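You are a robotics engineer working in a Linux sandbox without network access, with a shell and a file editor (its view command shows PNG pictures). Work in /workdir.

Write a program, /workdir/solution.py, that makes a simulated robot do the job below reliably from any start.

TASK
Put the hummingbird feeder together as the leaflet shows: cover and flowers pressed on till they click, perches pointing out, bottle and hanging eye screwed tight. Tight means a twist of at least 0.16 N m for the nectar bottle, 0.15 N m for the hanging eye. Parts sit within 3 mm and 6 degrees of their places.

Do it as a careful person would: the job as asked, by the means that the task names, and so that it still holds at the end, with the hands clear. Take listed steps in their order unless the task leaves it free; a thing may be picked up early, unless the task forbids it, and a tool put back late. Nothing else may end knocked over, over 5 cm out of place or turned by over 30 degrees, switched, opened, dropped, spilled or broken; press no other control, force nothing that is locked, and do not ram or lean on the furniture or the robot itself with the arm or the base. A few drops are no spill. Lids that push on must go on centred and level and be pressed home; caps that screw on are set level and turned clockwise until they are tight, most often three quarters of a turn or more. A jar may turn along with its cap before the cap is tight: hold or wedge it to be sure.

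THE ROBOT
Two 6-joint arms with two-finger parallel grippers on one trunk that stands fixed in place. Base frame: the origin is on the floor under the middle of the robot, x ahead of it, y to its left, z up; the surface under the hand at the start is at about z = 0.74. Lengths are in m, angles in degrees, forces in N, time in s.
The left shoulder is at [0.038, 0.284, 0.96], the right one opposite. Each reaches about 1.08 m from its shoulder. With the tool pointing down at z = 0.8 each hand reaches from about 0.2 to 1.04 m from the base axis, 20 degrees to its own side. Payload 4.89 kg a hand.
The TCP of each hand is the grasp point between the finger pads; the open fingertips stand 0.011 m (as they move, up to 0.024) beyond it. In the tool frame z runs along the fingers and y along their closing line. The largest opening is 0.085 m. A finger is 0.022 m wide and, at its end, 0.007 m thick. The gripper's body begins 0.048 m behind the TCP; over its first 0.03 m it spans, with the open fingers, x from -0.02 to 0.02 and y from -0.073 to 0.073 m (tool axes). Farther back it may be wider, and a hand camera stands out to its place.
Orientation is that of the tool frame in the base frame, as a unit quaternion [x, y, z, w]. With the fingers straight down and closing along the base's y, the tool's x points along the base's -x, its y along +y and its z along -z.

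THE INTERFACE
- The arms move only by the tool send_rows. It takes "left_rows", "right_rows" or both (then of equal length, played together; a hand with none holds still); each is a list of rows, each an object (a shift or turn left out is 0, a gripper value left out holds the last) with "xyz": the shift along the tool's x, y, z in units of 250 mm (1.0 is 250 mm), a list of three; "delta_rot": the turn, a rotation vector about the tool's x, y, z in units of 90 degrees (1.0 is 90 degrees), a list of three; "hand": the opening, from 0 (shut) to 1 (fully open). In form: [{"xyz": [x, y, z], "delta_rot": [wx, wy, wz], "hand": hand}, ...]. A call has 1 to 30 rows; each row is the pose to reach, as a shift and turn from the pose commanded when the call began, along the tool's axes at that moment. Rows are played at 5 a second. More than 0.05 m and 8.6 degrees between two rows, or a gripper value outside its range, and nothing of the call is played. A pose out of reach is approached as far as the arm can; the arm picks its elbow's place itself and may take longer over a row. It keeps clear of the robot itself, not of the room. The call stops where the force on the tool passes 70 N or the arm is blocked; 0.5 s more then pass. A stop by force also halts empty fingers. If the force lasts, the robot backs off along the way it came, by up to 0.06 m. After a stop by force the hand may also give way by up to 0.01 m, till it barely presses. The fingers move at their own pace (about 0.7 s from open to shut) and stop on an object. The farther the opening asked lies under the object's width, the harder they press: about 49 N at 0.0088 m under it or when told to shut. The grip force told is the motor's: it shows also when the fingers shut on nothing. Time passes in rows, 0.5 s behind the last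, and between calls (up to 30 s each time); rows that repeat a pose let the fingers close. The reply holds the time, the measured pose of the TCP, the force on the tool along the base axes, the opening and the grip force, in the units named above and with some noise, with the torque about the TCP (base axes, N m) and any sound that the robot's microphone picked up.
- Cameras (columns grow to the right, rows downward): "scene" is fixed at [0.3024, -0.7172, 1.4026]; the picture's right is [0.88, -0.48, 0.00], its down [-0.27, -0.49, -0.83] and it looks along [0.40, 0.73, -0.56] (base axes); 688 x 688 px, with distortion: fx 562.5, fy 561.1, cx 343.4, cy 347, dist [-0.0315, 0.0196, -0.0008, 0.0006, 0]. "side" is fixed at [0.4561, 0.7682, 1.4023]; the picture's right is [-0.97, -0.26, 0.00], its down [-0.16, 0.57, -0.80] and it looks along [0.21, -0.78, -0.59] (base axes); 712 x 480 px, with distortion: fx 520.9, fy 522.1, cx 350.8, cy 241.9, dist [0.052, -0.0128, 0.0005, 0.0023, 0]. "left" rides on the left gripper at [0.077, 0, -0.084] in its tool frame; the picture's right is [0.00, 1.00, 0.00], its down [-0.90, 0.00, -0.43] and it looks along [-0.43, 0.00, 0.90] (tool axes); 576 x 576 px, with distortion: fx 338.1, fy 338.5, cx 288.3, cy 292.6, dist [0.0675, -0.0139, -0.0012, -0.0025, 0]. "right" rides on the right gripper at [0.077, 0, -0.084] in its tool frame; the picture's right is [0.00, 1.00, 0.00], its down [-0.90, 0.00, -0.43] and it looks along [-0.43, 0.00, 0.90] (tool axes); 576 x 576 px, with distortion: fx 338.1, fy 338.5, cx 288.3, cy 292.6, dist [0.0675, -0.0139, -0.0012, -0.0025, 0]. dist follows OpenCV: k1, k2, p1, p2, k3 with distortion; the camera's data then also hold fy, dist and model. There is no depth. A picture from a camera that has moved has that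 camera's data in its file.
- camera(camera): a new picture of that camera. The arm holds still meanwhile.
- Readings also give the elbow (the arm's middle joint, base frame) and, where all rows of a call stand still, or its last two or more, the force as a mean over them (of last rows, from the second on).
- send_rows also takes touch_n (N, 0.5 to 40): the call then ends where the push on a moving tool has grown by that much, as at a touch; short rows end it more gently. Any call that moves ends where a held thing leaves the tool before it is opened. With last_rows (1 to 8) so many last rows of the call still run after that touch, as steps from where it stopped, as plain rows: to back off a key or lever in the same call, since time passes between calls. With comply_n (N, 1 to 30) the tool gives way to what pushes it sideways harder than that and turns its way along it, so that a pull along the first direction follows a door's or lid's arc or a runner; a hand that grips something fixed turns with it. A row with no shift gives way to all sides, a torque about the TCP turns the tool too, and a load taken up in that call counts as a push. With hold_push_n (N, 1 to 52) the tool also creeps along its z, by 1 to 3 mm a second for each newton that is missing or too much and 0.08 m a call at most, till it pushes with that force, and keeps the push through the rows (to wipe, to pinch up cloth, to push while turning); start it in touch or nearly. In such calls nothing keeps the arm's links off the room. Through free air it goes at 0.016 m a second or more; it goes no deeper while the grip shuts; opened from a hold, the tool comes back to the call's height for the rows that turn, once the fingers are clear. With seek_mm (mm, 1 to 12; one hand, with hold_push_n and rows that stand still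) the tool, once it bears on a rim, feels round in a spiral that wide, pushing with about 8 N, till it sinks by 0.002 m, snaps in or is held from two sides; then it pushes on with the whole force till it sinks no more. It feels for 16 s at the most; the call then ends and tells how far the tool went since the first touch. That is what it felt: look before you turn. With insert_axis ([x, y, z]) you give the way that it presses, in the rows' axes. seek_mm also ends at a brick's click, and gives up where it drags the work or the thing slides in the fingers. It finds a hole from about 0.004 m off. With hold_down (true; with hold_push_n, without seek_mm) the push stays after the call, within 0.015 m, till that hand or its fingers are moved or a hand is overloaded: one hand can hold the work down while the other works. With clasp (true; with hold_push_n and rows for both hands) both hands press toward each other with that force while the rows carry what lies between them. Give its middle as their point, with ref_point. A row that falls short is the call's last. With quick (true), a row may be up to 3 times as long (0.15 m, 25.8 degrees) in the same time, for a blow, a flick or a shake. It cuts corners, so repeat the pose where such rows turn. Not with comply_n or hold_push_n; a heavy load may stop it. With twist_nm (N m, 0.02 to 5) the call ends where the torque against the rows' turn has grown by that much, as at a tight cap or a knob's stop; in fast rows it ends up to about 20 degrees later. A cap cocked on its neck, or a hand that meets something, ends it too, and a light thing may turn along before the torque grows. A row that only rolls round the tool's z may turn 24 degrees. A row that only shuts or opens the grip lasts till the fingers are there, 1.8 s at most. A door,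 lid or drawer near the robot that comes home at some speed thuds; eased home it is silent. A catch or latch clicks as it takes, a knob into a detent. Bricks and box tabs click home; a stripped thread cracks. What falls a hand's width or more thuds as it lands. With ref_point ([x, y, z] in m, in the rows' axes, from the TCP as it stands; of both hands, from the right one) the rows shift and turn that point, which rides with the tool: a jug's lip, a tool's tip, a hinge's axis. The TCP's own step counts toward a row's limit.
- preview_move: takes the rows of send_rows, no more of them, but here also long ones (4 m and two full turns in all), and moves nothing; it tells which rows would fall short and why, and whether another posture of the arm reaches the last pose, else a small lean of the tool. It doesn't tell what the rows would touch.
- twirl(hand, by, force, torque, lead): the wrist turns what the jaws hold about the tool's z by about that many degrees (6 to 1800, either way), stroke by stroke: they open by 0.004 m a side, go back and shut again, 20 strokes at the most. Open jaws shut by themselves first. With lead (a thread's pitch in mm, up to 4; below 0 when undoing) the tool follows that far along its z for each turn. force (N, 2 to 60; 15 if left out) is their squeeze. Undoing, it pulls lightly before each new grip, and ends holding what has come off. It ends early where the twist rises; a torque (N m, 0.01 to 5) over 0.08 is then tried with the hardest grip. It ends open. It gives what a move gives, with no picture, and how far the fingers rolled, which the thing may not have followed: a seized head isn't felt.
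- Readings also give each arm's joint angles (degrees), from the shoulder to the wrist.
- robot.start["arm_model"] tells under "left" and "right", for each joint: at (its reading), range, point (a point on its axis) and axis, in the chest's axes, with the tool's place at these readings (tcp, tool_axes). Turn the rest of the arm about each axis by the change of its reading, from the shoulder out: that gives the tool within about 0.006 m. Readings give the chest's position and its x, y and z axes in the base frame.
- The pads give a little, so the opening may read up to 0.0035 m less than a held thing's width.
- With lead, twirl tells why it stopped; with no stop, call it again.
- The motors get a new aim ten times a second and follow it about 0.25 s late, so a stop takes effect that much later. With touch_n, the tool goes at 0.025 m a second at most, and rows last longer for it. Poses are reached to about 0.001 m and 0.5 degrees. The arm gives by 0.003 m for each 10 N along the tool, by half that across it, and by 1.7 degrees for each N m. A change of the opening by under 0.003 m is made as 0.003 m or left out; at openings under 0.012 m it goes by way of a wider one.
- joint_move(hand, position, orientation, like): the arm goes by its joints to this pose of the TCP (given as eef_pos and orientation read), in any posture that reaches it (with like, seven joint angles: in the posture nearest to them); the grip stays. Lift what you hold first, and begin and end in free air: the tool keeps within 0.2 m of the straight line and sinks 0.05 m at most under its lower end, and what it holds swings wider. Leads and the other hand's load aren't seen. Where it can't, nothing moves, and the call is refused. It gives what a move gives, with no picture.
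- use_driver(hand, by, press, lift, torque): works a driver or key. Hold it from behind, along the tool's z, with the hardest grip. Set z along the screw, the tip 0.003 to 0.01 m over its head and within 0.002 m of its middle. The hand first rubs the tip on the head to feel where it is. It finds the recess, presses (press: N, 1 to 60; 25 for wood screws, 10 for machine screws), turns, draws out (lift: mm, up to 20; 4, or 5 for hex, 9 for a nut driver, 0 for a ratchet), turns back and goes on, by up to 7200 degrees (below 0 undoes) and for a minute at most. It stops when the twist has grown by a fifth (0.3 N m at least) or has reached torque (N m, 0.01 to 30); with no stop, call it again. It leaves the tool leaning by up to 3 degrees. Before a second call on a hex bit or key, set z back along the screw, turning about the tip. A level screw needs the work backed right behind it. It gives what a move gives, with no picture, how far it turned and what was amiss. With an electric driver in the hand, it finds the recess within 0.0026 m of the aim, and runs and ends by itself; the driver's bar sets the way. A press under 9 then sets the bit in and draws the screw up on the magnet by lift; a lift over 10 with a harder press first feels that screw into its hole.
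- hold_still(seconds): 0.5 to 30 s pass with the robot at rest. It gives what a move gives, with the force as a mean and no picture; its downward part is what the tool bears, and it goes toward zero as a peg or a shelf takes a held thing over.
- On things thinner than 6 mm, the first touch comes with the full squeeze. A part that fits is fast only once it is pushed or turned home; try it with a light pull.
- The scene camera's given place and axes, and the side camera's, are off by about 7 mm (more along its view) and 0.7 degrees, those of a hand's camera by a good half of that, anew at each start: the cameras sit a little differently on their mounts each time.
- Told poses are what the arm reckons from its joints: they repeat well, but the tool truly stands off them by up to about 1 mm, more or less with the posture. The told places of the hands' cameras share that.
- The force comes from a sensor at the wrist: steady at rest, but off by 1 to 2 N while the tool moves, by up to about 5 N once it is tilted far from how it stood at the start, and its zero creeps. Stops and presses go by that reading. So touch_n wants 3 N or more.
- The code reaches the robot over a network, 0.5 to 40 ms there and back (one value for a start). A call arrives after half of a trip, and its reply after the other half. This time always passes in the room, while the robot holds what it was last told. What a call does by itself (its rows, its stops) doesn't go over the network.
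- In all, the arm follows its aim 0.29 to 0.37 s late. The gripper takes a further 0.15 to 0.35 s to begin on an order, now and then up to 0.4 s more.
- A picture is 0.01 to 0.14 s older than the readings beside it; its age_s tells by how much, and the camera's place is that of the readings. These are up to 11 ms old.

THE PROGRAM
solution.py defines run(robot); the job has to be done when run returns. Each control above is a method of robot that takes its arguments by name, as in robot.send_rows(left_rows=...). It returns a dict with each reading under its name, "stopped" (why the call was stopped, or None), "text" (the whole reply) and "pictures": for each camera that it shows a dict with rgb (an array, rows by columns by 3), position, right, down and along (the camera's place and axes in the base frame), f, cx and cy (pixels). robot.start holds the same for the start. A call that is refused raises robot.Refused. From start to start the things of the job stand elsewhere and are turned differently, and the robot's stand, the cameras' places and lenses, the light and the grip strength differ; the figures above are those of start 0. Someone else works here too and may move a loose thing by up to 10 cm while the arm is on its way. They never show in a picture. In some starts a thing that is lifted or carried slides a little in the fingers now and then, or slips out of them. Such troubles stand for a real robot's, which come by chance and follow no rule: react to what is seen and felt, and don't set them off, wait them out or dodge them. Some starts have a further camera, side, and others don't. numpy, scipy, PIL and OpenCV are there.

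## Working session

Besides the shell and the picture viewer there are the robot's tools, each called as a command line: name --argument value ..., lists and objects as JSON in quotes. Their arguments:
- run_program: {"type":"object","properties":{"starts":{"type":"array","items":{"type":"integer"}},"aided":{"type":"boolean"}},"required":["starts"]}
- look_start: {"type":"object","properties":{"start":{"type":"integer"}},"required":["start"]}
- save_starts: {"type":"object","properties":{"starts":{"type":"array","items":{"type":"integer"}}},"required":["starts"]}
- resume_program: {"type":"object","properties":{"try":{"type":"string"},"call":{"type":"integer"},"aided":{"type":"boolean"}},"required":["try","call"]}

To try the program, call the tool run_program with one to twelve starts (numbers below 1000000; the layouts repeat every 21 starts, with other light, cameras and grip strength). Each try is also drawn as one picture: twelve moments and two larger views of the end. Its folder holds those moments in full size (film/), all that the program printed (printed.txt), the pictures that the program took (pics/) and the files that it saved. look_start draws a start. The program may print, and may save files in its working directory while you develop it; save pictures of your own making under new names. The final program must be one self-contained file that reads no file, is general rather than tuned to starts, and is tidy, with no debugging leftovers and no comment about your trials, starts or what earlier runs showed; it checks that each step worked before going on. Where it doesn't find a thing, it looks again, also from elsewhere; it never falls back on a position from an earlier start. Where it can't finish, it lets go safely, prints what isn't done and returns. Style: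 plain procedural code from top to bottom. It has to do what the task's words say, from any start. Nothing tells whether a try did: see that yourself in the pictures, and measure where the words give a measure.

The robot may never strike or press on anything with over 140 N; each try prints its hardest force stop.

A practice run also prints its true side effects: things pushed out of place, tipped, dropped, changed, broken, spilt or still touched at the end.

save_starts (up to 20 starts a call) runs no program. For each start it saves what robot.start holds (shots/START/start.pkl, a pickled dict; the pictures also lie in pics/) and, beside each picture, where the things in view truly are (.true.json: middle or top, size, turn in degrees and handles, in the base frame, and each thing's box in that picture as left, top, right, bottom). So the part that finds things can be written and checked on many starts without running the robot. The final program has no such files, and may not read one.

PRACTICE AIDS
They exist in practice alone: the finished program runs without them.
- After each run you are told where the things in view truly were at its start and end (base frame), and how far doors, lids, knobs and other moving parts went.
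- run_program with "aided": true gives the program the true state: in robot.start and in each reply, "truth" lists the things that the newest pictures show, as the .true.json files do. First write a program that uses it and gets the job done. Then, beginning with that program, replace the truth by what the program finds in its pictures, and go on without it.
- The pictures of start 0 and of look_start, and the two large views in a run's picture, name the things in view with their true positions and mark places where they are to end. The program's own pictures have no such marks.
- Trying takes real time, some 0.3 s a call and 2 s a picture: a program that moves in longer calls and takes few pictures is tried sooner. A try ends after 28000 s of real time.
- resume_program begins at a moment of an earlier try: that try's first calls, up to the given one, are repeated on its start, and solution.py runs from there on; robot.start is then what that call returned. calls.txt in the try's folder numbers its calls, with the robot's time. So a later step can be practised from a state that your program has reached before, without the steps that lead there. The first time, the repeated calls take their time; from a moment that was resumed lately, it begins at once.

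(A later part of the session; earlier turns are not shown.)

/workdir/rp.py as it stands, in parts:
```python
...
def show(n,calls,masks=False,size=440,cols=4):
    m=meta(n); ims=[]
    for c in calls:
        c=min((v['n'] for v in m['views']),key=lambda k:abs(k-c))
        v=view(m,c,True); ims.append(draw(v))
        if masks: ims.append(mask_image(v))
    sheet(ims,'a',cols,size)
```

```bash
cd /workdir; cat dbg.py; cat build.sh; cat ed.py; cat lg.sh; cat rp.py; cat tr.py; ls runs
```

```text
# ================================================================ debugging harness
import pickle, time, copy, traceback
DBG = {"n": 0, "depth": 0, "views": [], "calls": [], "states": {}, "truth": {}, "t0": time.process_time()}
np.set_printoptions(precision=1, suppress=True, linewidth=200)
NAMES = {'nectar basin': 'basin', 'feeder cover': 'cover', 'feeding flower': 'flower', 'perch': 'perch', 'nectar bottle': 'bottle',
         'ant moat': 'moat', 'hanging eye': 'eye', 'flower holder': 'flower holder', 'bottle holder': 'bottle holder'}


def say(*a):
    print(f"[{DBG['n']}|{world['reply']['clock']:.0f}s]" + " " * DBG["depth"], *a)


def brief(x):
    if isinstance(x, dict) and "kind" in x:
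        return f"<{x['kind']} {middle_of(x['kind'], x['pose'])} z{np.round(x['pose'][:3, 2], 2).tolist()}>"
    if isinstance(x, dict) and "width" in x:
        return f"pinch(w{x['width']:.0f} low{int(x['low'])} l{x['lean']:.0f})"
    if isinstance(x, np.ndarray):
        return str(x[:3, 3]) if x.shape == (4, 4) else str(x)
    if isinstance(x, (list, tuple)):
        return "(" + " ".join(brief(y) for y in x) + ")" if len(x) <= 4 and not (x and isinstance(x[0], dict) and "rgb" in x[0]) and not (x and isinstance(x[0], np.ndarray)) else f"#{len(x)}"
    if isinstance(x, float):
        return f"{x:.2f}"
    return str(x)


def versus(thing):
    kind = thing["kind"]
    truth = [t for t in DBG["truth"] if NAMES.get(t["name"]) == ("basin" if kind == "base" else kind)]
    if not truth:
        return ""
    mine = placed(thing["pose"], 14 * UP) if kind == "base" else middle_of(kind, thing["pose"])
    t = min(truth, key=lambda t: norm(np.array(t["centre"]) * 1000 - mine))
    return f" err{mine - np.array(t['centre']) * 1000} tilt{t['tilt']} yaw{t['yaw']}"


class Spy:
    def __init__(self, robot):
        self.robot, self.start, self.Refused = robot, robot.start, robot.Refused

    def __getattr__(self, name):
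        def call(**kw):
            reply = getattr(self.robot, name)(**kw)
            DBG["n"] += 1
            if reply.get("truth"):
                DBG["truth"] = reply["truth"]
            if name == "camera":
                hand = kw["camera"]
                DBG["views"].append({"n": DBG["n"], "hand": hand, "tool": tool_of(hand) if hand in HANDS else None, "opening": opening_of(hand) if hand in HANDS else None,
                                     "truth": reply.get("truth"), "things": copy.deepcopy(things), "error": copy.deepcopy(world["mount error"]),
                                     "kinds": set(world["kinds"]), "stack": [f.name for f in traceback.extract_stack()[-14:-2] if f.name not in ("inner", "<listcomp>")]})
            else:
                DBG["calls"].append({"n": DBG["n"], "kw": kw, "reply": {k: v for k, v in reply.items() if k not in ("pictures", "truth")}})
                notes = [l for l in reply["text"].splitlines() if not l.startswith(("left_", "right_", "clock", "chest"))]
                if (reply["stopped"] and "touch_n" not in kw and "twist_nm" not in kw) or any("heard" in l for l in notes):
                    say("   !!", reply["stopped"], [l for l in notes if "heard" in l])
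            return reply
        return call


def trace(name, before=False, after=None):
    plain = globals()[name]

    def inner(*a, **k):
        if before:
            say(name, *map(brief, a))
            DBG["depth"] += 1
        try:
            out = plain(*a, **k)
        finally:
            DBG["depth"] -= before
        say(("/" + name) if before else name + " " + " ".join(map(brief, a)), "->", brief(out), after(*a) if after else "")
        return out
    globals()[name] = inner


def snapshot():
    DBG["states"][DBG["n"]] = copy.deepcopy(({k: v for k, v in world.items() if k not in ("robot", "reply")}, things, held))


def listing(*a):
    return "".join(f"\n        {brief(t)} {t.get('score', 0):.2f}{versus(t)}" for t in things)


for name in ("pick", "hand_over", "put_down", "insert", "press_home", "screw_tight", "sits_right", "site_basin", "survey", "look_round"):
    trace(name, True)
trace("calibrate", True, lambda h: f"{world['mount error'][h][:3, 3]} {np.round(turn_of(world['mount error'][h]), 2).tolist()}")
plain_plan = plan_pick


def plan_pick(choice, hands, goals, near=None):
    t = time.process_time()
    plan = plain_plan(choice, hands, goals, near)
    if near is None or plan is None:
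        say("plan_pick", len(choice), len(goals), brief(plan), f"{time.process_time() - t:.1f}s")
    return plan


trace("follow", False, lambda t, v: f"like{np.round(likeness(v, t['kind'], t['pose']), 2).tolist()}" + versus(t))
trace("take", False, lambda h, t, w: f"opening {opening_of(h):.1f}")
trace("add", False, lambda t: f"{t['score']:.2f}" + versus(t))
trace("forget")
trace("lower", False, lambda h, *a: f"load{np.round(load_on(h), 2).tolist()}")
trace("screw_by", False, lambda h, *a: f"load{np.round(load_on(h), 3).tolist()} z{tool_of(h)[2, 3]:.1f} roll{angles_of(h)[5]:.0f}")
plain_measure = measure_grip


def measure_grip(hand, views, *a):
    old = held[hand]["grip"]
    plain_measure(hand, views, *a)
    t = held[hand]
    say("measure_grip", t["kind"], "moved", middle_of(t["kind"], t["grip"]) - middle_of(t["kind"], old), turn_of(t["grip"] @ inv(old)),
        np.round(likeness(views, t["kind"], t["pose"]), 2).tolist(), versus(t))


plain_mount, plain_run, plain_begin = mount, run, begin


def mount(kind):
    snapshot()
    say("=== MOUNT", kind, f"cpu {time.process_time() - DBG['t0']:.0f}", listing() if kind == "cover" else "")
    plain_mount(kind)


def run(robot):
    try:
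        plain_run(Spy(robot))
        say("end", f"cpu {time.process_time() - DBG['t0']:.0f}")
    finally:
        pickle.dump({k: DBG[k] for k in ("views", "calls", "states")} | {"start": {k: v for k, v in robot.start.items()}}, open("meta.pkl", "wb"))
#!/bin/bash
# build.sh [extra files]: joins the sources into solution.py
cd /workdir; cat src/a_shapes.py src/b_arm.py src/c_see.py src/d_plan.py src/e_do.py > core.py; cat core.py "$@" > solution.py
def sub(p,a,b):
    s=open(p).read(); assert s.count(a)>=1,(p,a); open(p,'w').write(s.replace(a,b))
def swap(p,a,b,new):
    s=open(p).read(); i=s.index(a); j=s.index(b,i+1) if b else len(s); open(p,'w').write(s[:i]+new+s[j:])
A,B,C,D,E=['/workdir/src/'+n+'.py' for n in ('a_shapes','b_arm','c_see','d_plan','e_do')]
#!/bin/bash
# lg.sh run [from-call] [to-call]: the trace, shortened
f=$(ls -d /workdir/runs/$(printf %03d $1)_start*)/printed.txt
awk -v a=${2:-0} -v b=${3:-99999} '{ if (match($0,/^\[[0-9]+/)) n=substr($0,2,RLENGTH-1)+0; if (n>=a && n<=b) print }' $f | grep -v -e '^        <' -e '/pick -> [lr]' -e '/survey' -e '/look_round' -e '/put_down' -e '\] *pick ' -e '\] *insert ' -e '\] *press_home ' -e '\] *sits_right' -e '\] *calibrate' | sed -E 's/ z\[-?0\.0[0-9]?, -?0\.0[0-9]?, 1\.0\]//g; s/ #1 / /; s/ tilt0//; s/ yaw-?[0-9.]+//; s/ +/ /g; s/\[ /[/g; s/ \]/]/g; s/np\.float64//g' | cut -c1-170
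# replay helpers
import glob,json,pickle,copy,numpy as np
from PIL import Image
from tr import *
def meta(n):
    d=glob.glob(f'/workdir/runs/{n:03d}_start*')[0]
    m=pickle.load(open(d+'/meta.pkl','rb')); m['dir']=d
    files=sorted((f[:-4] for f in glob.glob(d+'/pics/*.png')),key=lambda f:int(f.split('/')[-1].split('_')[0]))
    for v,f in zip(m['views'],files[len(files)-len(m['views']):]): v['file']=f; assert f.endswith(v['hand'])
    if 'arm_model' in m['start']: begin(Fake(m['start']))
    return m
def picture(m,v):
    f=v['file']
    p=json.load(open(f+'.json')); p['rgb']=np.array(Image.open(f+'.png').convert('RGB'))
    return p
def view(m,v,state=False):
    if isinstance(v,int): v=[x for x in m['views'] if x['n']==v][0]
    if state:
        things[:]=copy.deepcopy(v['things']); world['mount error']=copy.deepcopy(v['error']); world['kinds']=set(v['kinds'])
    out=read_picture(v['hand'],picture(m,v),v['tool'],v['opening']); out['n']=v['n']; out['truth']=v['truth']
    return out
def draw(v,ths=None,crop=None,zoom=1):
    im=np.clip(v['rgb'],0,255).astype(np.uint8)
    x0,y0,x1,y1=crop or (0,0,im.shape[1],im.shape[0])
    im=cv2.resize(im[y0:y1,x0:x1],None,fx=zoom,fy=zoom,interpolation=cv2.INTER_CUBIC)
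    for t in (things if ths is None else ths):
        if placed(inv(camera_of(v)),t['pose'][:3,3])[2]<40: continue
        for c,pieces in SHAPES[t['kind']].items():
            m=paint([(p-(x0,y0)+.5)*zoom-.5 for p in outlines(v,pieces,t['pose'])],im.shape[:2]).astype(np.uint8)
            cv2.drawContours(im,cv2.findContours(m,cv2.RETR_EXTERNAL,cv2.CHAIN_APPROX_NONE)[0],-1,(0,0,255),1)
    cv2.putText(im,str(v.get('n','')),(4,16),0,.5,(255,0,255),1)
    return im
def sheet(ims,name,cols=4,size=None):
    if size: ims=[cv2.resize(i,(size,size),interpolation=cv2.INTER_AREA) for i in ims]
    h=max(i.shape[0] for i in ims);w=max(i.shape[1] for i in ims)
    out=np.zeros((h*((len(ims)+cols-1)//cols),w*min(cols,len(ims)),3),np.uint8)
    for k,i in enumerate(ims): out[k//cols*h:k//cols*h+i.shape[0],k%cols*w:k%cols*w+i.shape[1]]=i
    Image.fromarray(out).save('/workdir/v/'+name+'.png')
def residual_image(v,kind,pose,size=520,gate=4):
    col=COLOUR[kind]
    px=project(v,placed(pose,np.vstack(SHAPES[kind][col])))
    lo,hi=px.min(0)-10,px.max(0)+10; c=(lo+hi)/2; r=(hi-lo).max()/2; z=size/(2*r)
    M=np.array([[z,0,size/2-z*c[0]],[0,z,size/2-z*c[1]]])
    im=cv2.warpAffine(np.clip(v['rgb']*1.2,0,255).astype(np.uint8),M,(size,size),flags=cv2.INTER_CUBIC)
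    for colour in SHAPES[kind].keys()&v['edges'].keys():
        g,a,p=outline_gaps(v,colour,SHAPES[kind][colour],pose,gate)
        q=project(v,p)@M[:,:2].T+M[:,2]
        for gi,ai,qi in zip(g,a,q):
            cv2.line(im,tuple(qi.round().astype(int)),tuple((qi+ai*gi*15).round().astype(int)),(0,0,255) if gi>0 else (0,255,255),1)
    cv2.putText(im,str(v.get('n','')),(4,16),0,.5,(255,0,255),1)
    return im
def mask_image(v):
    mk=np.full(v['rgb'].shape,200,np.uint8)
    for c,rgb in (('red',(255,0,0)),('pink',(255,130,255)),('wood',(160,90,0)),('yellow',(255,255,0)),('green',(0,255,0))): mk[v['masks'][c]]=rgb
    mk[v['hidden']]//=2
    return mk
def show(n,calls,masks=False,size=440,cols=4):
    m=meta(n); ims=[]
    for c in calls:
        c=min((v['n'] for v in m['views']),key=lambda k:abs(k-c))
        v=view(m,c,True); ims.append(draw(v))
        if masks: ims.append(mask_image(v))
    sheet(ims,'a',cols,size)
# helpers for offline tests: truth -> things
import json,pickle,numpy as np
import core
from core import *
NAMES={'nectar basin':'basin','feeder cover':'cover','feeding flower':'flower','perch':'perch','nectar bottle':'bottle','ant moat':'moat','hanging eye':'eye','flower holder':'flower holder','bottle holder':'bottle holder'}
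def truth_list(s):
    seen={}
    for c in ('scene','side','left','right'):
        try: d=json.load(open(f'/workdir/shots/{s}/pics/000_{c}.true.json'))
        except FileNotFoundError: continue
        for t in d['things']: seen[(t['name'],tuple(t['centre']))]=t
    return list(seen.values())
def to_thing(t):
    k=NAMES.get(t['name'])
    if k is None: return None
    c=np.array(t['centre'])*1000
    if k=='bottle': pose=turn(z=t['yaw'])@turn(y=90)
    elif k=='eye': pose=turn(z=t['yaw']-90)@turn(y=98)@turn(z=90)
    elif k=='flower' and t['tilt']>5: pose=turn(z=t['yaw'])@turn(y=t['tilt'])
    else: pose=turn(z=t['yaw'])
    pose=shift(*c-middle_of(k,pose))@pose
    low=placed(pose,SKIN[k])[:,2].min()
    if k not in('bottle',): pose=shift(z=TABLE-low)@pose
    return {'kind':k,'pose':pose}
class Fake:
    class Refused(Exception): pass
    def __init__(s,start): s.start=start
def load(s):
    st=pickle.load(open(f'/workdir/shots/{s}/start.pkl','rb'))
    begin(Fake(st))
    for t in truth_list(s):
        th=to_thing(t)
        if th: things.append(th)
    return st
if __name__=='__main__':
    from collections import Counter
    for s in range(21):
        load(s);print(s,dict(Counter(t['kind'] for t in things)), set(t['name'] for t in truth_list(s))-set(NAMES))
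003_start0
004_start0
005_start0
006_start0
007_start0
008_start0
009_start0
010_start0
011_start0
012_start0
013_start0
014_start0
015_start0
016_start0
017_start0
018_start0
019_start0
020_start0
021_start0
022_start0
023_start0
```

```bash
cd /workdir; ./lg.sh 023 | tail -120; ls runs/023*
```

```text
 roll 491.3 [0.7218, -0.0171, 0.9365] 19.4 0.01 -156.1 T [('ttle', [0.721, -0.017, 0.834], -95.0), (' eye', [0.721, -0.017, 0.913], -180.0)]
 roll 503.1 [0.7218, -0.0172, 0.9341] 19.7 0.01 -156.4 
 roll 512.2 [0.7212, -0.0176, 0.9335] 0.4 0.0 -19.7 stops so far: 1, the hardest at 82 N | stopped in row 6 (left hand): the force on the tool passed its limit at 82 N (t
513.8 left [0.7212, -0.0176, 0.9336] F [-1.0, 0.7, 0.0] M [-0.04, -0.14, -0.01] w 0.0068 48.3 
 roll 515.4 [0.7216, -0.0175, 0.9334] 30.4 0.02 -25.5 stops so far: 1, the hardest at 82 N T [('ttle', [0.722, -0.017, 0.834], -95.0), (' eye', [0.722, -0.017, 0.912], -4
 roll 517.1 [0.7216, -0.0175, 0.9333] 29.1 0.02 -31.6 stops so far: 1, the hardest at 82 N T [('ttle', [0.722, -0.017, 0.834], -95.0), (' eye', [0.722, -0.017, 0.912], -5
 roll 518.7 [0.7216, -0.0175, 0.9333] 30.9 0.02 -37.4 stops so far: 1, the hardest at 82 N T [('ttle', [0.722, -0.017, 0.834], -95.0), (' eye', [0.722, -0.017, 0.912], -6
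 roll 520.4 [0.7216, -0.0175, 0.9333] 30.7 0.01 -43.6 stops so far: 1, the hardest at 82 N T [('ttle', [0.722, -0.017, 0.834], -95.0), (' eye', [0.722, -0.018, 0.912], -6
calls.txt
film
film.png
meta.pkl
pics
printed.txt
solution.py
```

```bash
cd /workdir; ./lg.sh 23 | head -230 | cut -c1-150 | tail -150; 
```

```text
[154|260s] === MOUNT flower cpu 9 
[154|260s] plan_pick 2 48 (right <flower [868.7 -311.7 750.8]> pinch(w13 low0 l0) 28.80) 0.2s
[156|264s] follow <flower [868.3 -311.4 750.8]> -> True like[0.91, 1.0] err[-0.7 -0.4 -0.2]
[156|264s] forget <bottle [897.2 -243.7 768.] z[0.36, -0.93, 0.0]> -> None 
[159|269s] take right <flower [868.3 -311.4 750.8]> 12.80 -> True opening 12.7
[162|274s] measure_grip flower moved [-0. 0.7 1.6] [-0. -0.2 0.6] [0.95, 0.66] err[0. -0.2 -2.4] tilt5
[162|274s] follow <base [563.4 -11.2 763.8]> -> True like[0.89, 1.0] err[-0.5 -0.2 0.3]
[164|280s] lower right [519.2 -3. 764.2] 15 1.20 -> -0.33 load[2.1, 0.0]
[164|280s] /insert -> [0. 45. 24.] 
[170|288s] !! None ['heard: snap']
[171|291s] /press_home -> True 
[173|293s] follow <base [563.3 -10.8 763.8]> -> True like[0.88, 1.0] err[-0.7 0.2 0.3]
[173|293s] /sits_right -> True 
[173|293s] === MOUNT flower cpu 9 
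[173|293s] plan_pick 1 24 (right <flower [859.1 -356.3 750.6] z[-0.48, 0.72, -0.5]> pinch(w7 low1 l60) 23.40) 0.1s
[175|296s] follow <flower [858.7 -356.2 750.6] z[-0.47, 0.73, -0.5]> -> True like[0.79, 1.0] err[-1.3 -0.2 0.6] tilt119
[178|302s] take right <flower [858.7 -356.2 750.6] z[-0.47, 0.73, -0.5]> 7.40 -> True opening 7.7
[179|304s] hand_over right
[183|310s] measure_grip flower moved [0.5 -0.6 -0.1] [10.2 -0.3 0.5] [0.78, 1.93] err[-0.8 -0.1 1.7] tilt61
[186|316s] take left <flower [600.2 3.9 894.7] z[-0.08, 0.86, 0.5]> 12.80 -> True opening 12.7
[189|318s] measure_grip flower moved [-0.3 -0.4 -0.4] [0.9 0.1 -2.7] [0.91, 0.54] err[-0.4 -0.2 2.3] tilt61
[189|318s] /hand_over -> left 
[192|326s] measure_grip flower moved [0. 0.6 0.1] [-0. -0.1 1.] [0.92, 0.58] err[0.1 -0.7 0.5] tilt2
[192|326s] follow <base [564.8 -10.9 763.9]> -> True like[0.88, 1.0] err[0.8 0.1 0.4]
[194|331s] lower left [572.8 33.4 764.4] 15 1.20 -> 1.94 load[1.5, 0.01]
[194|331s] /insert -> [45. 0. 24.] 
[199|339s] !! None ['heard: snap']
[200|341s] /press_home -> True 
[202|343s] follow <base [565. -11.1 763.9]> -> True like[0.87, 1.0] err[1.1 -0.1 0.4]
[202|343s] /sits_right -> True 
[202|343s] === MOUNT perch cpu 10 
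[202|343s] plan_pick 4 4 (left <perch [887.3 311.6 754.]> pinch(w12 low0 l0) 28) 0.1s
[204|347s] follow <perch [886.8 311.4 754.]> -> True like[0.91, 1.0] err[0.8 -0.6 0.]
[207|352s] take left <perch [886.8 311.4 754.]> 12 -> True opening 12.1
[210|357s] measure_grip perch moved [0.1 -0. -0.3] [-0. 0.7 0.5] [0.87, 0.93] err[1.4 0.1 0.4]
[210|357s] follow <base [565.3 -11. 764.]> -> True like[0.84, 0.94] err[1.3 0. 0.5]
[212|364s] lower left [496.5 2. 759.2] 19 1.20 -> -0.11 load[0.1, -0.01]
[212|364s] /insert -> [0. 70. 19.] 
[216|368s] follow <base [566. -11.1 764.]> -> True like[0.85, 0.98] err[1. -0.1 0.5]
[216|368s] /sits_right -> True 
[216|368s] === MOUNT perch cpu 11 
[216|368s] plan_pick 3 3 (left <perch [692.2 80.1 754.]> pinch(w12 low0 l0) 28) 0.1s
[218|370s] follow <perch [692.2 79.3 754.]> -> True like[0.87, 1.0] err[0.2 -0.7 0.]
[221|376s] take left <perch [692.2 79.3 754.]> 12 -> True opening 12.1
[224|381s] measure_grip perch moved [0.4 0.5 4.] [-0. 2.3 0.] [0.91, 0.59] err[0.8 -0.2 -0.4] tilt3
[224|381s] follow <base [566.1 -10.9 764.]> -> True like[0.88, 0.99] err[1.2 0.1 0.5]
[226|387s] lower left [553.3 -79.7 759.4] 19 1.20 -> -0.91 load[1.3, 0.0]
[226|387s] /insert -> [-70. 0. 19.] 
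[230|394s] follow <base [566.4 -9.9 764.1]> -> True like[0.88, 0.98] err[1.4 0.1 0.6]
[230|394s] /sits_right -> True 
[230|394s] === MOUNT perch cpu 11 
[230|394s] plan_pick 2 2 (left <perch [588.9 344.4 754.]> pinch(w12 low0 l0) 28) 0.1s
[232|396s] follow <perch [588.8 344.1 754.]> -> True like[0.88, 1.0] err[1.8 -0.9 0.]
[235|402s] take left <perch [588.8 344.1 754.]> 12 -> True opening 12.1
[238|407s] measure_grip perch moved [0.5 1.3 3.8] [0. 2.3 0.2] [0.82, 0.64] err[1.1 -1. 0.2] tilt3
[238|407s] follow <base [566.8 -9.8 764.1]> -> True like[0.86, 0.93] err[1.8 0.2 0.6]
[240|414s] lower left [579.4 59.1 759.7] 19 1.20 -> -1.78 load[0.5, 0.0]
[240|414s] /insert -> [70. 0. 19.] 
[244|420s] follow <base [566.6 -10.2 764.1]> -> True like[0.87, 0.97] err[1.6 -0.1 0.6]
[244|420s] /sits_right -> True 
[244|420s] === MOUNT perch cpu 12 
[244|420s] plan_pick 1 1 (right <perch [619.1 -162.8 754.]> pinch(w12 low0 l0) 28) 0.1s
[247|427s] follow <perch [616.7 -163.2 754.]> -> True like[0.9, 1.0] err[-0.3 -0.2 -0.]
[250|433s] take right <perch [616.7 -163.2 754.]> 12 -> True opening 12.1
[253|438s] measure_grip perch moved [-0.3 0.1 -2.5] [-0. -3.1 -0.2] [0.69, 0.57] err[0.5 -0.3 2.5]
[253|438s] follow <base [565.2 -9.9 764.2]> -> True like[0.86, 0.92] err[0.3 0.1 0.7]
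[255|444s] lower right [634. -23.2 759.8] 19 1.20 -> 3.14 load[2.0, -0.01]
[255|444s] /insert -> [-0. -70. 19.] 
[259|453s] follow <base [564.2 -9.8 764.2]> -> True like[0.88, 0.96] err[0.2 0.2 0.7]
[259|453s] /sits_right -> True 
[259|453s] === MOUNT bottle cpu 12 
[259|453s] plan_pick 1 24 (right <bottle [895.8 -243.5 768.] z[0.39, -0.92, -0.0]> pinch(w56 low1 l90) 72) 0.1s
[261|456s] follow <bottle [899.3 -244. 768.] z[0.43, -0.9, -0.0]> -> True like[0.75, 1.0] err[2.3 1. 0.] tilt90
[261|456s] forget <bottle [899.3 -244. 768.] z[0.43, -0.9, -0.0]> -> None 
[264|462s] take right <bottle [899.2 -244.2 768.] z[0.46, -0.89, -0.0]> 56 -> True opening 58.0
[265|464s] hand_over right
[269|472s] measure_grip bottle moved [-0.6 -0.5 0.1] [1.7 -0.1 5.5] [0.73, 1.66] err[0.2 0.9 0.4] tilt45
[272|478s] take left <bottle [600.2 -3.1 912.4] z[0.1, 0.7, 0.71]> 56 -> True opening 56.1
[275|481s] measure_grip bottle moved [-0.4 0.3 0.8] [0.2 -0. -1.4] [0.47, 0.66] err[0.4 0.4 0.4] tilt45
[275|481s] /hand_over -> left 
[278|488s] measure_grip bottle moved [-0. 0.5 0.5] [0.1 -0.1 -0.] [0.61, 0.64] err[0.8 0.5 -0.2] tilt1
[278|488s] follow <base [565.9 -9.6 764.2]> -> True like[0.89, 0.95] err[1.9 0.4 0.7]
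[280|494s] lower left [565.8 -9.6 771.7] 23 1.20 -> 5.78 load[0.2, 0.0]
[280|494s] /insert -> [0. 0. 31.] 
[280|494s] screw_tight left
[283|502s] screw_by left 112.00 3.20 -> True load[20.6, 0.05] z869.7 roll-125
[289|510s] take left <bottle [567.5 -10.6 837.2]> 56 -> True opening 55.5
[291|521s] screw_by left 219.40 3.20 -> True load[19.7, 0.03] z864.6 roll-125
[297|530s] take left <bottle [568.9 -11. 835.6]> 56 -> True opening 55.2
[299|541s] screw_by left 220.30 3.20 -> True load[19.2, 0.03] z862.9 roll-125
[305|550s] take left <bottle [570.3 -11.4 834.]> 56 -> True opening 55.5
[307|557s] screw_by left 219.80 3.20 -> False load[1.6, -0.04] z862.2 roll-53
[309|559s] screw_by left 2.50 0 -> True load[26.5, 0.2] z862.1 roll-55
[310|560s] screw_by left 2.50 0 -> True load[26.5, 0.21] z862.0 roll-57
[312|562s] screw_by left 2.50 0 -> True load[27.5, 0.21] z862.2 roll-60
[314|564s] screw_by left 2.50 0 -> True load[29.8, 0.29] z862.2 roll-62
[316|566s] /screw_tight -> True 
[320|573s] follow <base [573. -12.4 764.8]> -> True like[0.78, 0.81] err[1.9 -0.4 1.3]
[320|573s] /sits_right -> False 
[320|573s] forget <bottle [573.3 -12.8 835.3]> -> None 
[320|573s] look_round [573. -12.5 740.]
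[325|582s] forget <base [573. -12.4 764.8]> -> None 
[325|582s] survey 0
[343|607s] forget <moat [1084.1 -193.9 757.3] z[-0.14, -0.19, 0.97]> -> None 
[343|607s] forget <moat [1088.6 14. 748.2]> -> None 
[343|607s] forget <base [571. -11.8 764.8]> -> None 
[343|607s] survey 50
[361|632s] forget <moat [1084.1 -193.9 757.3] z[-0.14, -0.19, 0.97]> -> None 
[361|632s] forget <moat [1088.6 14. 748.2]> -> None 
[361|632s] survey -50
[379|658s] forget <moat [1084.1 -193.9 757.3] z[-0.14, -0.19, 0.97]> -> None 
[379|658s] forget <moat [1088.6 14. 748.2]> -> None 
[379|658s] add <bottle [572.5 -55.4 768.] z[-0.78, -0.63, 0.0]> -> True 0.55 err[1.5 -43.4 -66.]
[379|658s] plan_pick 1 24 None 1.2s
[379|658s] plan_pick 1 0 None 4.8s
[379|658s] forget <bottle [572.5 -55.4 768.] z[-0.78, -0.63, 0.0]> -> None 
[379|658s] look_round [572.5 -55.4 768.]
[383|670s] forget <base [572. -12.1 764.8]> -> None 
[383|670s] add <bottle [563.1 -19. 768.] z[-0.78, -0.62, -0.0]> -> True 0.55 err[-7.9 -7. -66.]
[383|670s] /pick -> None 
[383|670s] plan_pick 1 24 None 0.9s
[383|670s] plan_pick 1 0 None 2.6s
[383|670s] forget <bottle [563.1 -19. 768.] z[-0.78, -0.62, -0.0]> -> None 
[383|670s] look_round [563.1 -19. 768.]
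[387|681s] forget <base [571.3 -11.8 764.9]> -> None 
[387|681s] add <bottle [590.1 -28.5 768.] z[0.57, 0.82, 0.0]> -> True 0.56 err[19.1 -16.5 -66.]
[387|681s] /pick -> None 
[387|681s] plan_pick 1 24 None 1.1s
[387|681s] plan_pick 1 0 None 4.6s
[387|681s] forget <bottle [590.1 -28.5 768.] z[0.57, 0.82, 0.0]> -> None 
[387|681s] look_round [590.1 -28.5 768.]
[391|695s] add <bottle [564.4 -23.1 768.] z[-0.8, -0.6, -0.0]> -> True 0.65 err[-6.6 -11.1 -66.]
[391|695s] /pick -> None 
[391|695s] plan_pick 1 24 None 0.8s
[391|695s] plan_pick 1 0 None 2.4s
[391|695s] forget <bottle [564.4 -23.1 768.] z[-0.8, -0.6, -0.0]> -> None 
[391|695s] look_round [564.4 -23.1 768.]
[395|705s] forget <base [571.3 -12. 764.9]> -> None 
[395|705s] add <bottle [567.6 -0.5 768.] z[-0.32, 0.95, -0.0]> -> True 0.56 err[-3.4 11.5 -66.]
[395|705s] /pick -> None 
[395|705s] plan_pick 1 24 None 0.6s
[395|705s] plan_pick 1 0 None 2.2s
[395|705s] forget <bottle [567.6 -0.5 768.] z[-0.32, 0.95, -0.0]> -> None 
[395|705s] look_round [567.6 -0.5 768.]
[399|716s] forget <base [571.1 -11.8 764.9]> -> None 
[399|716s] add <bottle [559.7 -9.6 768.] z[-0.9, 0.43, 0.0]> -> True 0.56 err[-11.3 2.4 -66.]
[399|716s] /pick -> None 
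[399|716s] plan_pick 1 24 None 0.5s
[399|716s] plan_pick 1 0 None 2.4s
[399|716s] forget <bottle [559.7 -9.6 768.] z[-0.9, 0.43, 0.0]> -> None 
```

```bash
cd /workdir; cat > q.py <<'E'
from rp import *
show(23,[278,288,296,320,323,325],masks=True,size=400,cols=4)
E
python q.py
```

```text
(no output)
```

View /workdir/v/a.png

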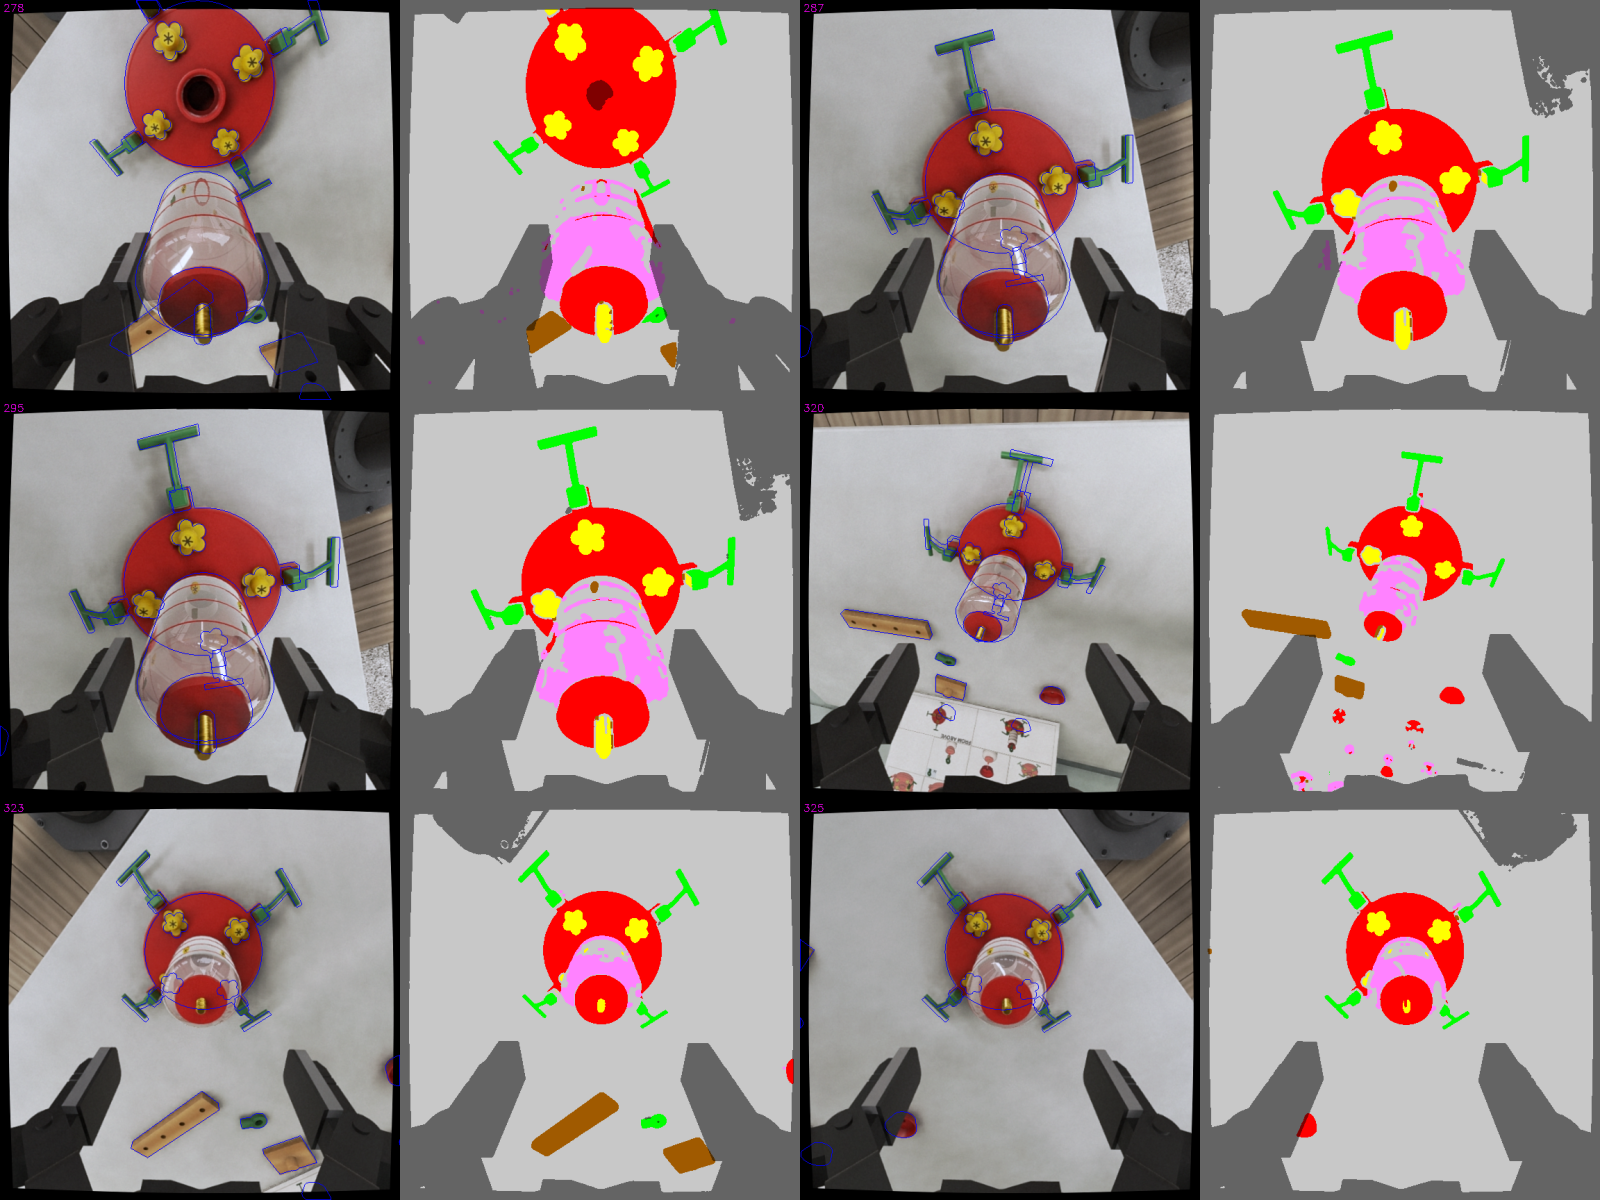

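View /workdir/start0/pics/000_scene.png

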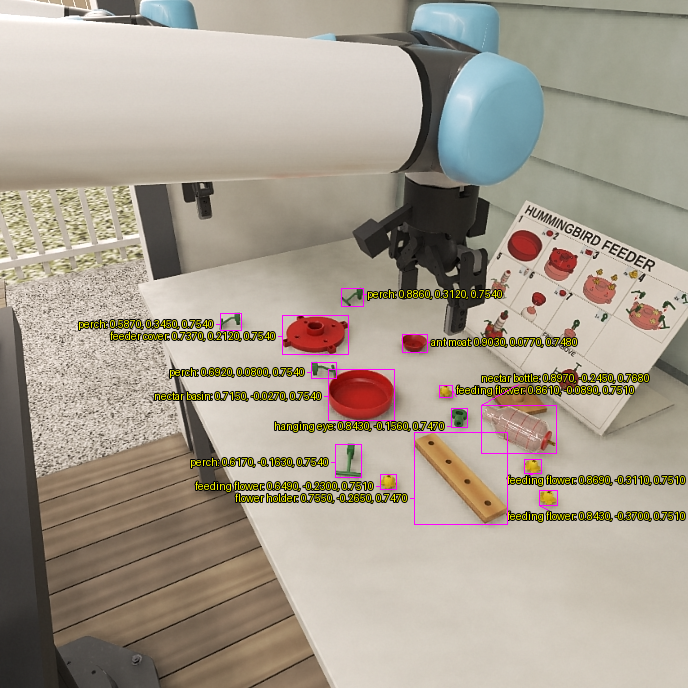

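```bash
cd /workdir; grep -il perch e*.py; for f in $(grep -il perch e*.py); do echo "=== $f"; grep -n -i -E "perch|press|push" $f | cut -c1-220 | head -14; done; for r in runs/0*; do echo $r $(grep -c . $r/printed.txt) $(head -c 150 $r/printed.txt | tr '\n' ' '); done
```

```text
e1.py
e2.py
e4.py
e5.py
e6.py
e7.py
e8.py
=== e1.py
12:    for name,c,d in(('bottle',[0.897,-0.245,0.768],0.19),('eye',[0.843,-0.156,0.747],0.165),('flower',[0.649,-0.23,0.751],0.15),('perch',[0.617,-0.163,0.754],0.155),('basin',[0.715,-0.027,0.754],0.17)):
=== e2.py
24:    for yaw in (68,-22): view('left',c,yaw,45,0.11,'perch',0.025)
25:    for yaw in (68,-22,-112,158): view('left',c,yaw,0,0.13,'perch')
=== e4.py
11:    for F in(5,10,15,20,30): push(h,F)
15:    # perch
19:    rel(h,[0,0,0.05],hold=2);snap(h,'perch held')
25:    truth('perch')
26:    for F in(3,6,10,15): push(h,F);truth('cover')
27:    truth('perch')
28:    push(h,1)
29:    grip(h,0.03);rel(h,[0,0,0.06],hold=2);truth('perch');snap(h,'perch in')
=== e5.py
7:            if t['name'] in('perch','feeder cover') and abs(t['centre'][0]-0.72)<0.02: print('   T',t['name'],t['centre'],t['yaw'],t['tilt'],t['foot_top_z'])
12:    for F in(3,6,9): push(h,F);tp()
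=== e6.py
7:            if t['name'] in('perch','feeder cover') and abs(t['centre'][0]-0.72)<0.02: print('   T',t['name'],t['centre'],t['yaw'],t['tilt'],t['foot_top_z'])
=== e7.py
7:        return [(t['name'][:5],t['centre'],t['yaw'],t['tilt']) for t in r['truth'] if t['name'] in('perch','feeder cover') and abs(t['centre'][0]-0.72)<0.02]
=== e8.py
6:        print('   T',[(t['name'][:5],t['centre'],t['yaw'],t['tilt']) for t in r['truth'] if t['name'] in('perch','feeder cover') and abs(t['centre'][0]-0.72)<0.02])
16:    for F in(10,20,30,40,50): push(h,F);tp()
17:    push(h,1);rel(h,[0,0,0.03]);tp()
runs/003_start0 49 dict_keys(['stopped', 'text', 'clock', 'left_eef_pos', 'left_orientation', 'left_contact_force', 'left_moment', 'left_gripper_width', 'left_finger_for
runs/004_start0 31 cover 0 0 err [-0.15 0. -0.3 ] [0. 0. 0.] 5.7 left [0.7492, 0.212, 0.805] F [0.0, 0.1, 0.1] M [-0.02, -0.01, 0.01] w 0.0853 0.0 stop None cover 80
runs/005_start0 48 to [ 0.55 -0.45 1. ] 1.7 right [0.5504, -0.4499, 1.0004] F [0.1, 0.7, 0.4] M [-0.1, 0.01, 0.0] w 0.0853 0.1 stop None to [0.6 0.15 0.759] 4.5 le
runs/006_start0 68 to [ 0.6733 -0.0292 0.8107] 67.0 right [0.6735, -0.0285, 0.8102] F [-0.1, 0.1, 0.5] M [-0.02, 0.0, 0.02] w 0.0127 49.1 rel [ 0. 0. -0.016]
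runs/007_start0 28 rel [ 0. 0. -0.008] {'step': 0.001, 'touch_n': 3} 133.9 right [0.7199, -0.0974, 0.7982] F [-1.0, 0.2, 3.2] M [-0.04, 0.0, 0.01] w 0.0121 48.7
runs/008_start0 19 to [ 0.7197 -0.0973 0.7979] 133.7 right [0.7198, -0.0973, 0.7978] F [-1.9, -2.8, 14.4] M [-0.03, -0.04, 0.03] w 0.0121 49.2 rel [ 0. 0. -0
runs/009_start0 35 to [ 0.6 -0.35 0.95] 192.4 right [0.5989, -0.3499, 0.9503] F [0.0, 1.1, 0.5] M [-0.16, 0.02, -0.01] w 0.0853 0.1 to [ 0.717 -0.024 0.9 ] 195.5 l
runs/010_start0 48 grip 0.06 238.0 left [0.7168, -0.0237, 0.7961] F [-0.3, 0.1, 0.2] M [-0.02, -0.06, 0.01] w 0.0601 0.0 rel [0. 0. 0.06] {} 239.1 left [0.7165
runs/011_start0 26 grip 0.085 238.6 left [0.7169, -0.0237, 0.7961] F [-0.1, 0.0, -0.1] M [0.01, -0.02, 0.01] w 0.0853 0.0 rel [0. 0. 0.08] {} 239.6 left [0.716
runs/012_start0 11 284.2 left [0.7168, -0.0238, 0.8708] F [-2.2, 1.2, 9.3] M [0.06, 0.02, 0.01] w 0.0561 47.6 [24.3, 47.5, 0.0, 62.6, 110.1, 90.1, 114.2] roll 45 {'ho
runs/013_start0 18 296.5 left [0.7166, -0.0242, 0.8689] F [-2.8, -0.8, 7.3] M [0.01, 0.02, 0.04] w 0.0561 47.6 [24.3, 47.6, 0.0, 62.6, 110.1, 89.9, -110.8] rel [0.
runs/014_start0 22 grip 0.068 321.6 left [0.7177, -0.024, 0.8627] F [-0.5, -0.4, -0.4] M [0.05, -0.08, 0.0] w 0.0685 0.1 roll -270 {} 325.4 left [0.7169, -0.0236,
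runs/015_start0 16 push 30 {} 341.2 left [0.7181, -0.0246, 0.8569] F [-3.6, 1.8, 30.3] M [0.16, 0.24, 0.03] w 0.0561 48.4 roll 12 29.7 0.03 -2.4 T [(' cover', 0
runs/016_start0 4 grip 0.051 390.2 left [0.902, 0.0772, 0.7622] F [-0.3, 0.6, 0.1] M [-0.08, -0.05, 0.0] w 0.0533 17.0 T [('t moat', [0.72, -0.023, 0.909], 119.0
runs/017_start0 11 push 8 {'seek_mm': 3} 410.2 left [0.7211, -0.0196, 0.8936] F [-0.2, -0.6, 2.3] M [-0.16, -0.05, -0.01] w 0.0524 6.3 STOP the left tool went since th
runs/018_start0 8 rel [ 0. 0. -0.02] {'step': 0.001, 'touch_n': 3.5} 459.0 left [0.7197, -0.0169, 0.9418] F [0.0, 0.4, 0.7] M [-0.12, 0.01, 0.0] w 0.0068 48.7 ST
runs/019_start0 8 roll 491.3 [0.7218, -0.0171, 0.9365] 19.4 0.01 -156.1 T [('ttle', [0.721, -0.017, 0.834], -95.0), (' eye', [0.721, -0.017, 0.913], -180.0)] rol
runs/020_start0 29 r 0 -0.01 0.9334 12.5 0.01 -43.6 r 0 -0.002 0.9335 8.7 0.0 -43.6 r 112 0 0.9332 8.3 0.02 -155.3 r 0 0.005 0.9288 8.7 -0.01 24.5 r 180 0.
runs/021_start0 34 [0|0s] survey [18|23s] /survey -> #8 [18|23s] add <cover [735.7 210.7 754.1] z[-0.0, 0.0, 1.0]> -> True 0.93 err[-1.3 -1.3 0.1] tilt0 yaw-87.0 [18|2
runs/022_start0 193 [0|0s] survey [18|23s] /survey -> #8 [18|23s] add <moat [901. 76.4 748.2] z[-0.0, 0.0, 1.0]> -> True 0.82 err[-2. -0.6 0.2] tilt0 yaw119.0 [18|23
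runs/023_start0 331 [0|0s] survey [18|22s] /survey -> #8 [18|22s] add <moat [901. 76.4 748.2] z[0.0, 0.0, 1.0]> -> True 0.82 err[-2. -0.6 0.2] tilt0 yaw119.0 [18|22s
```

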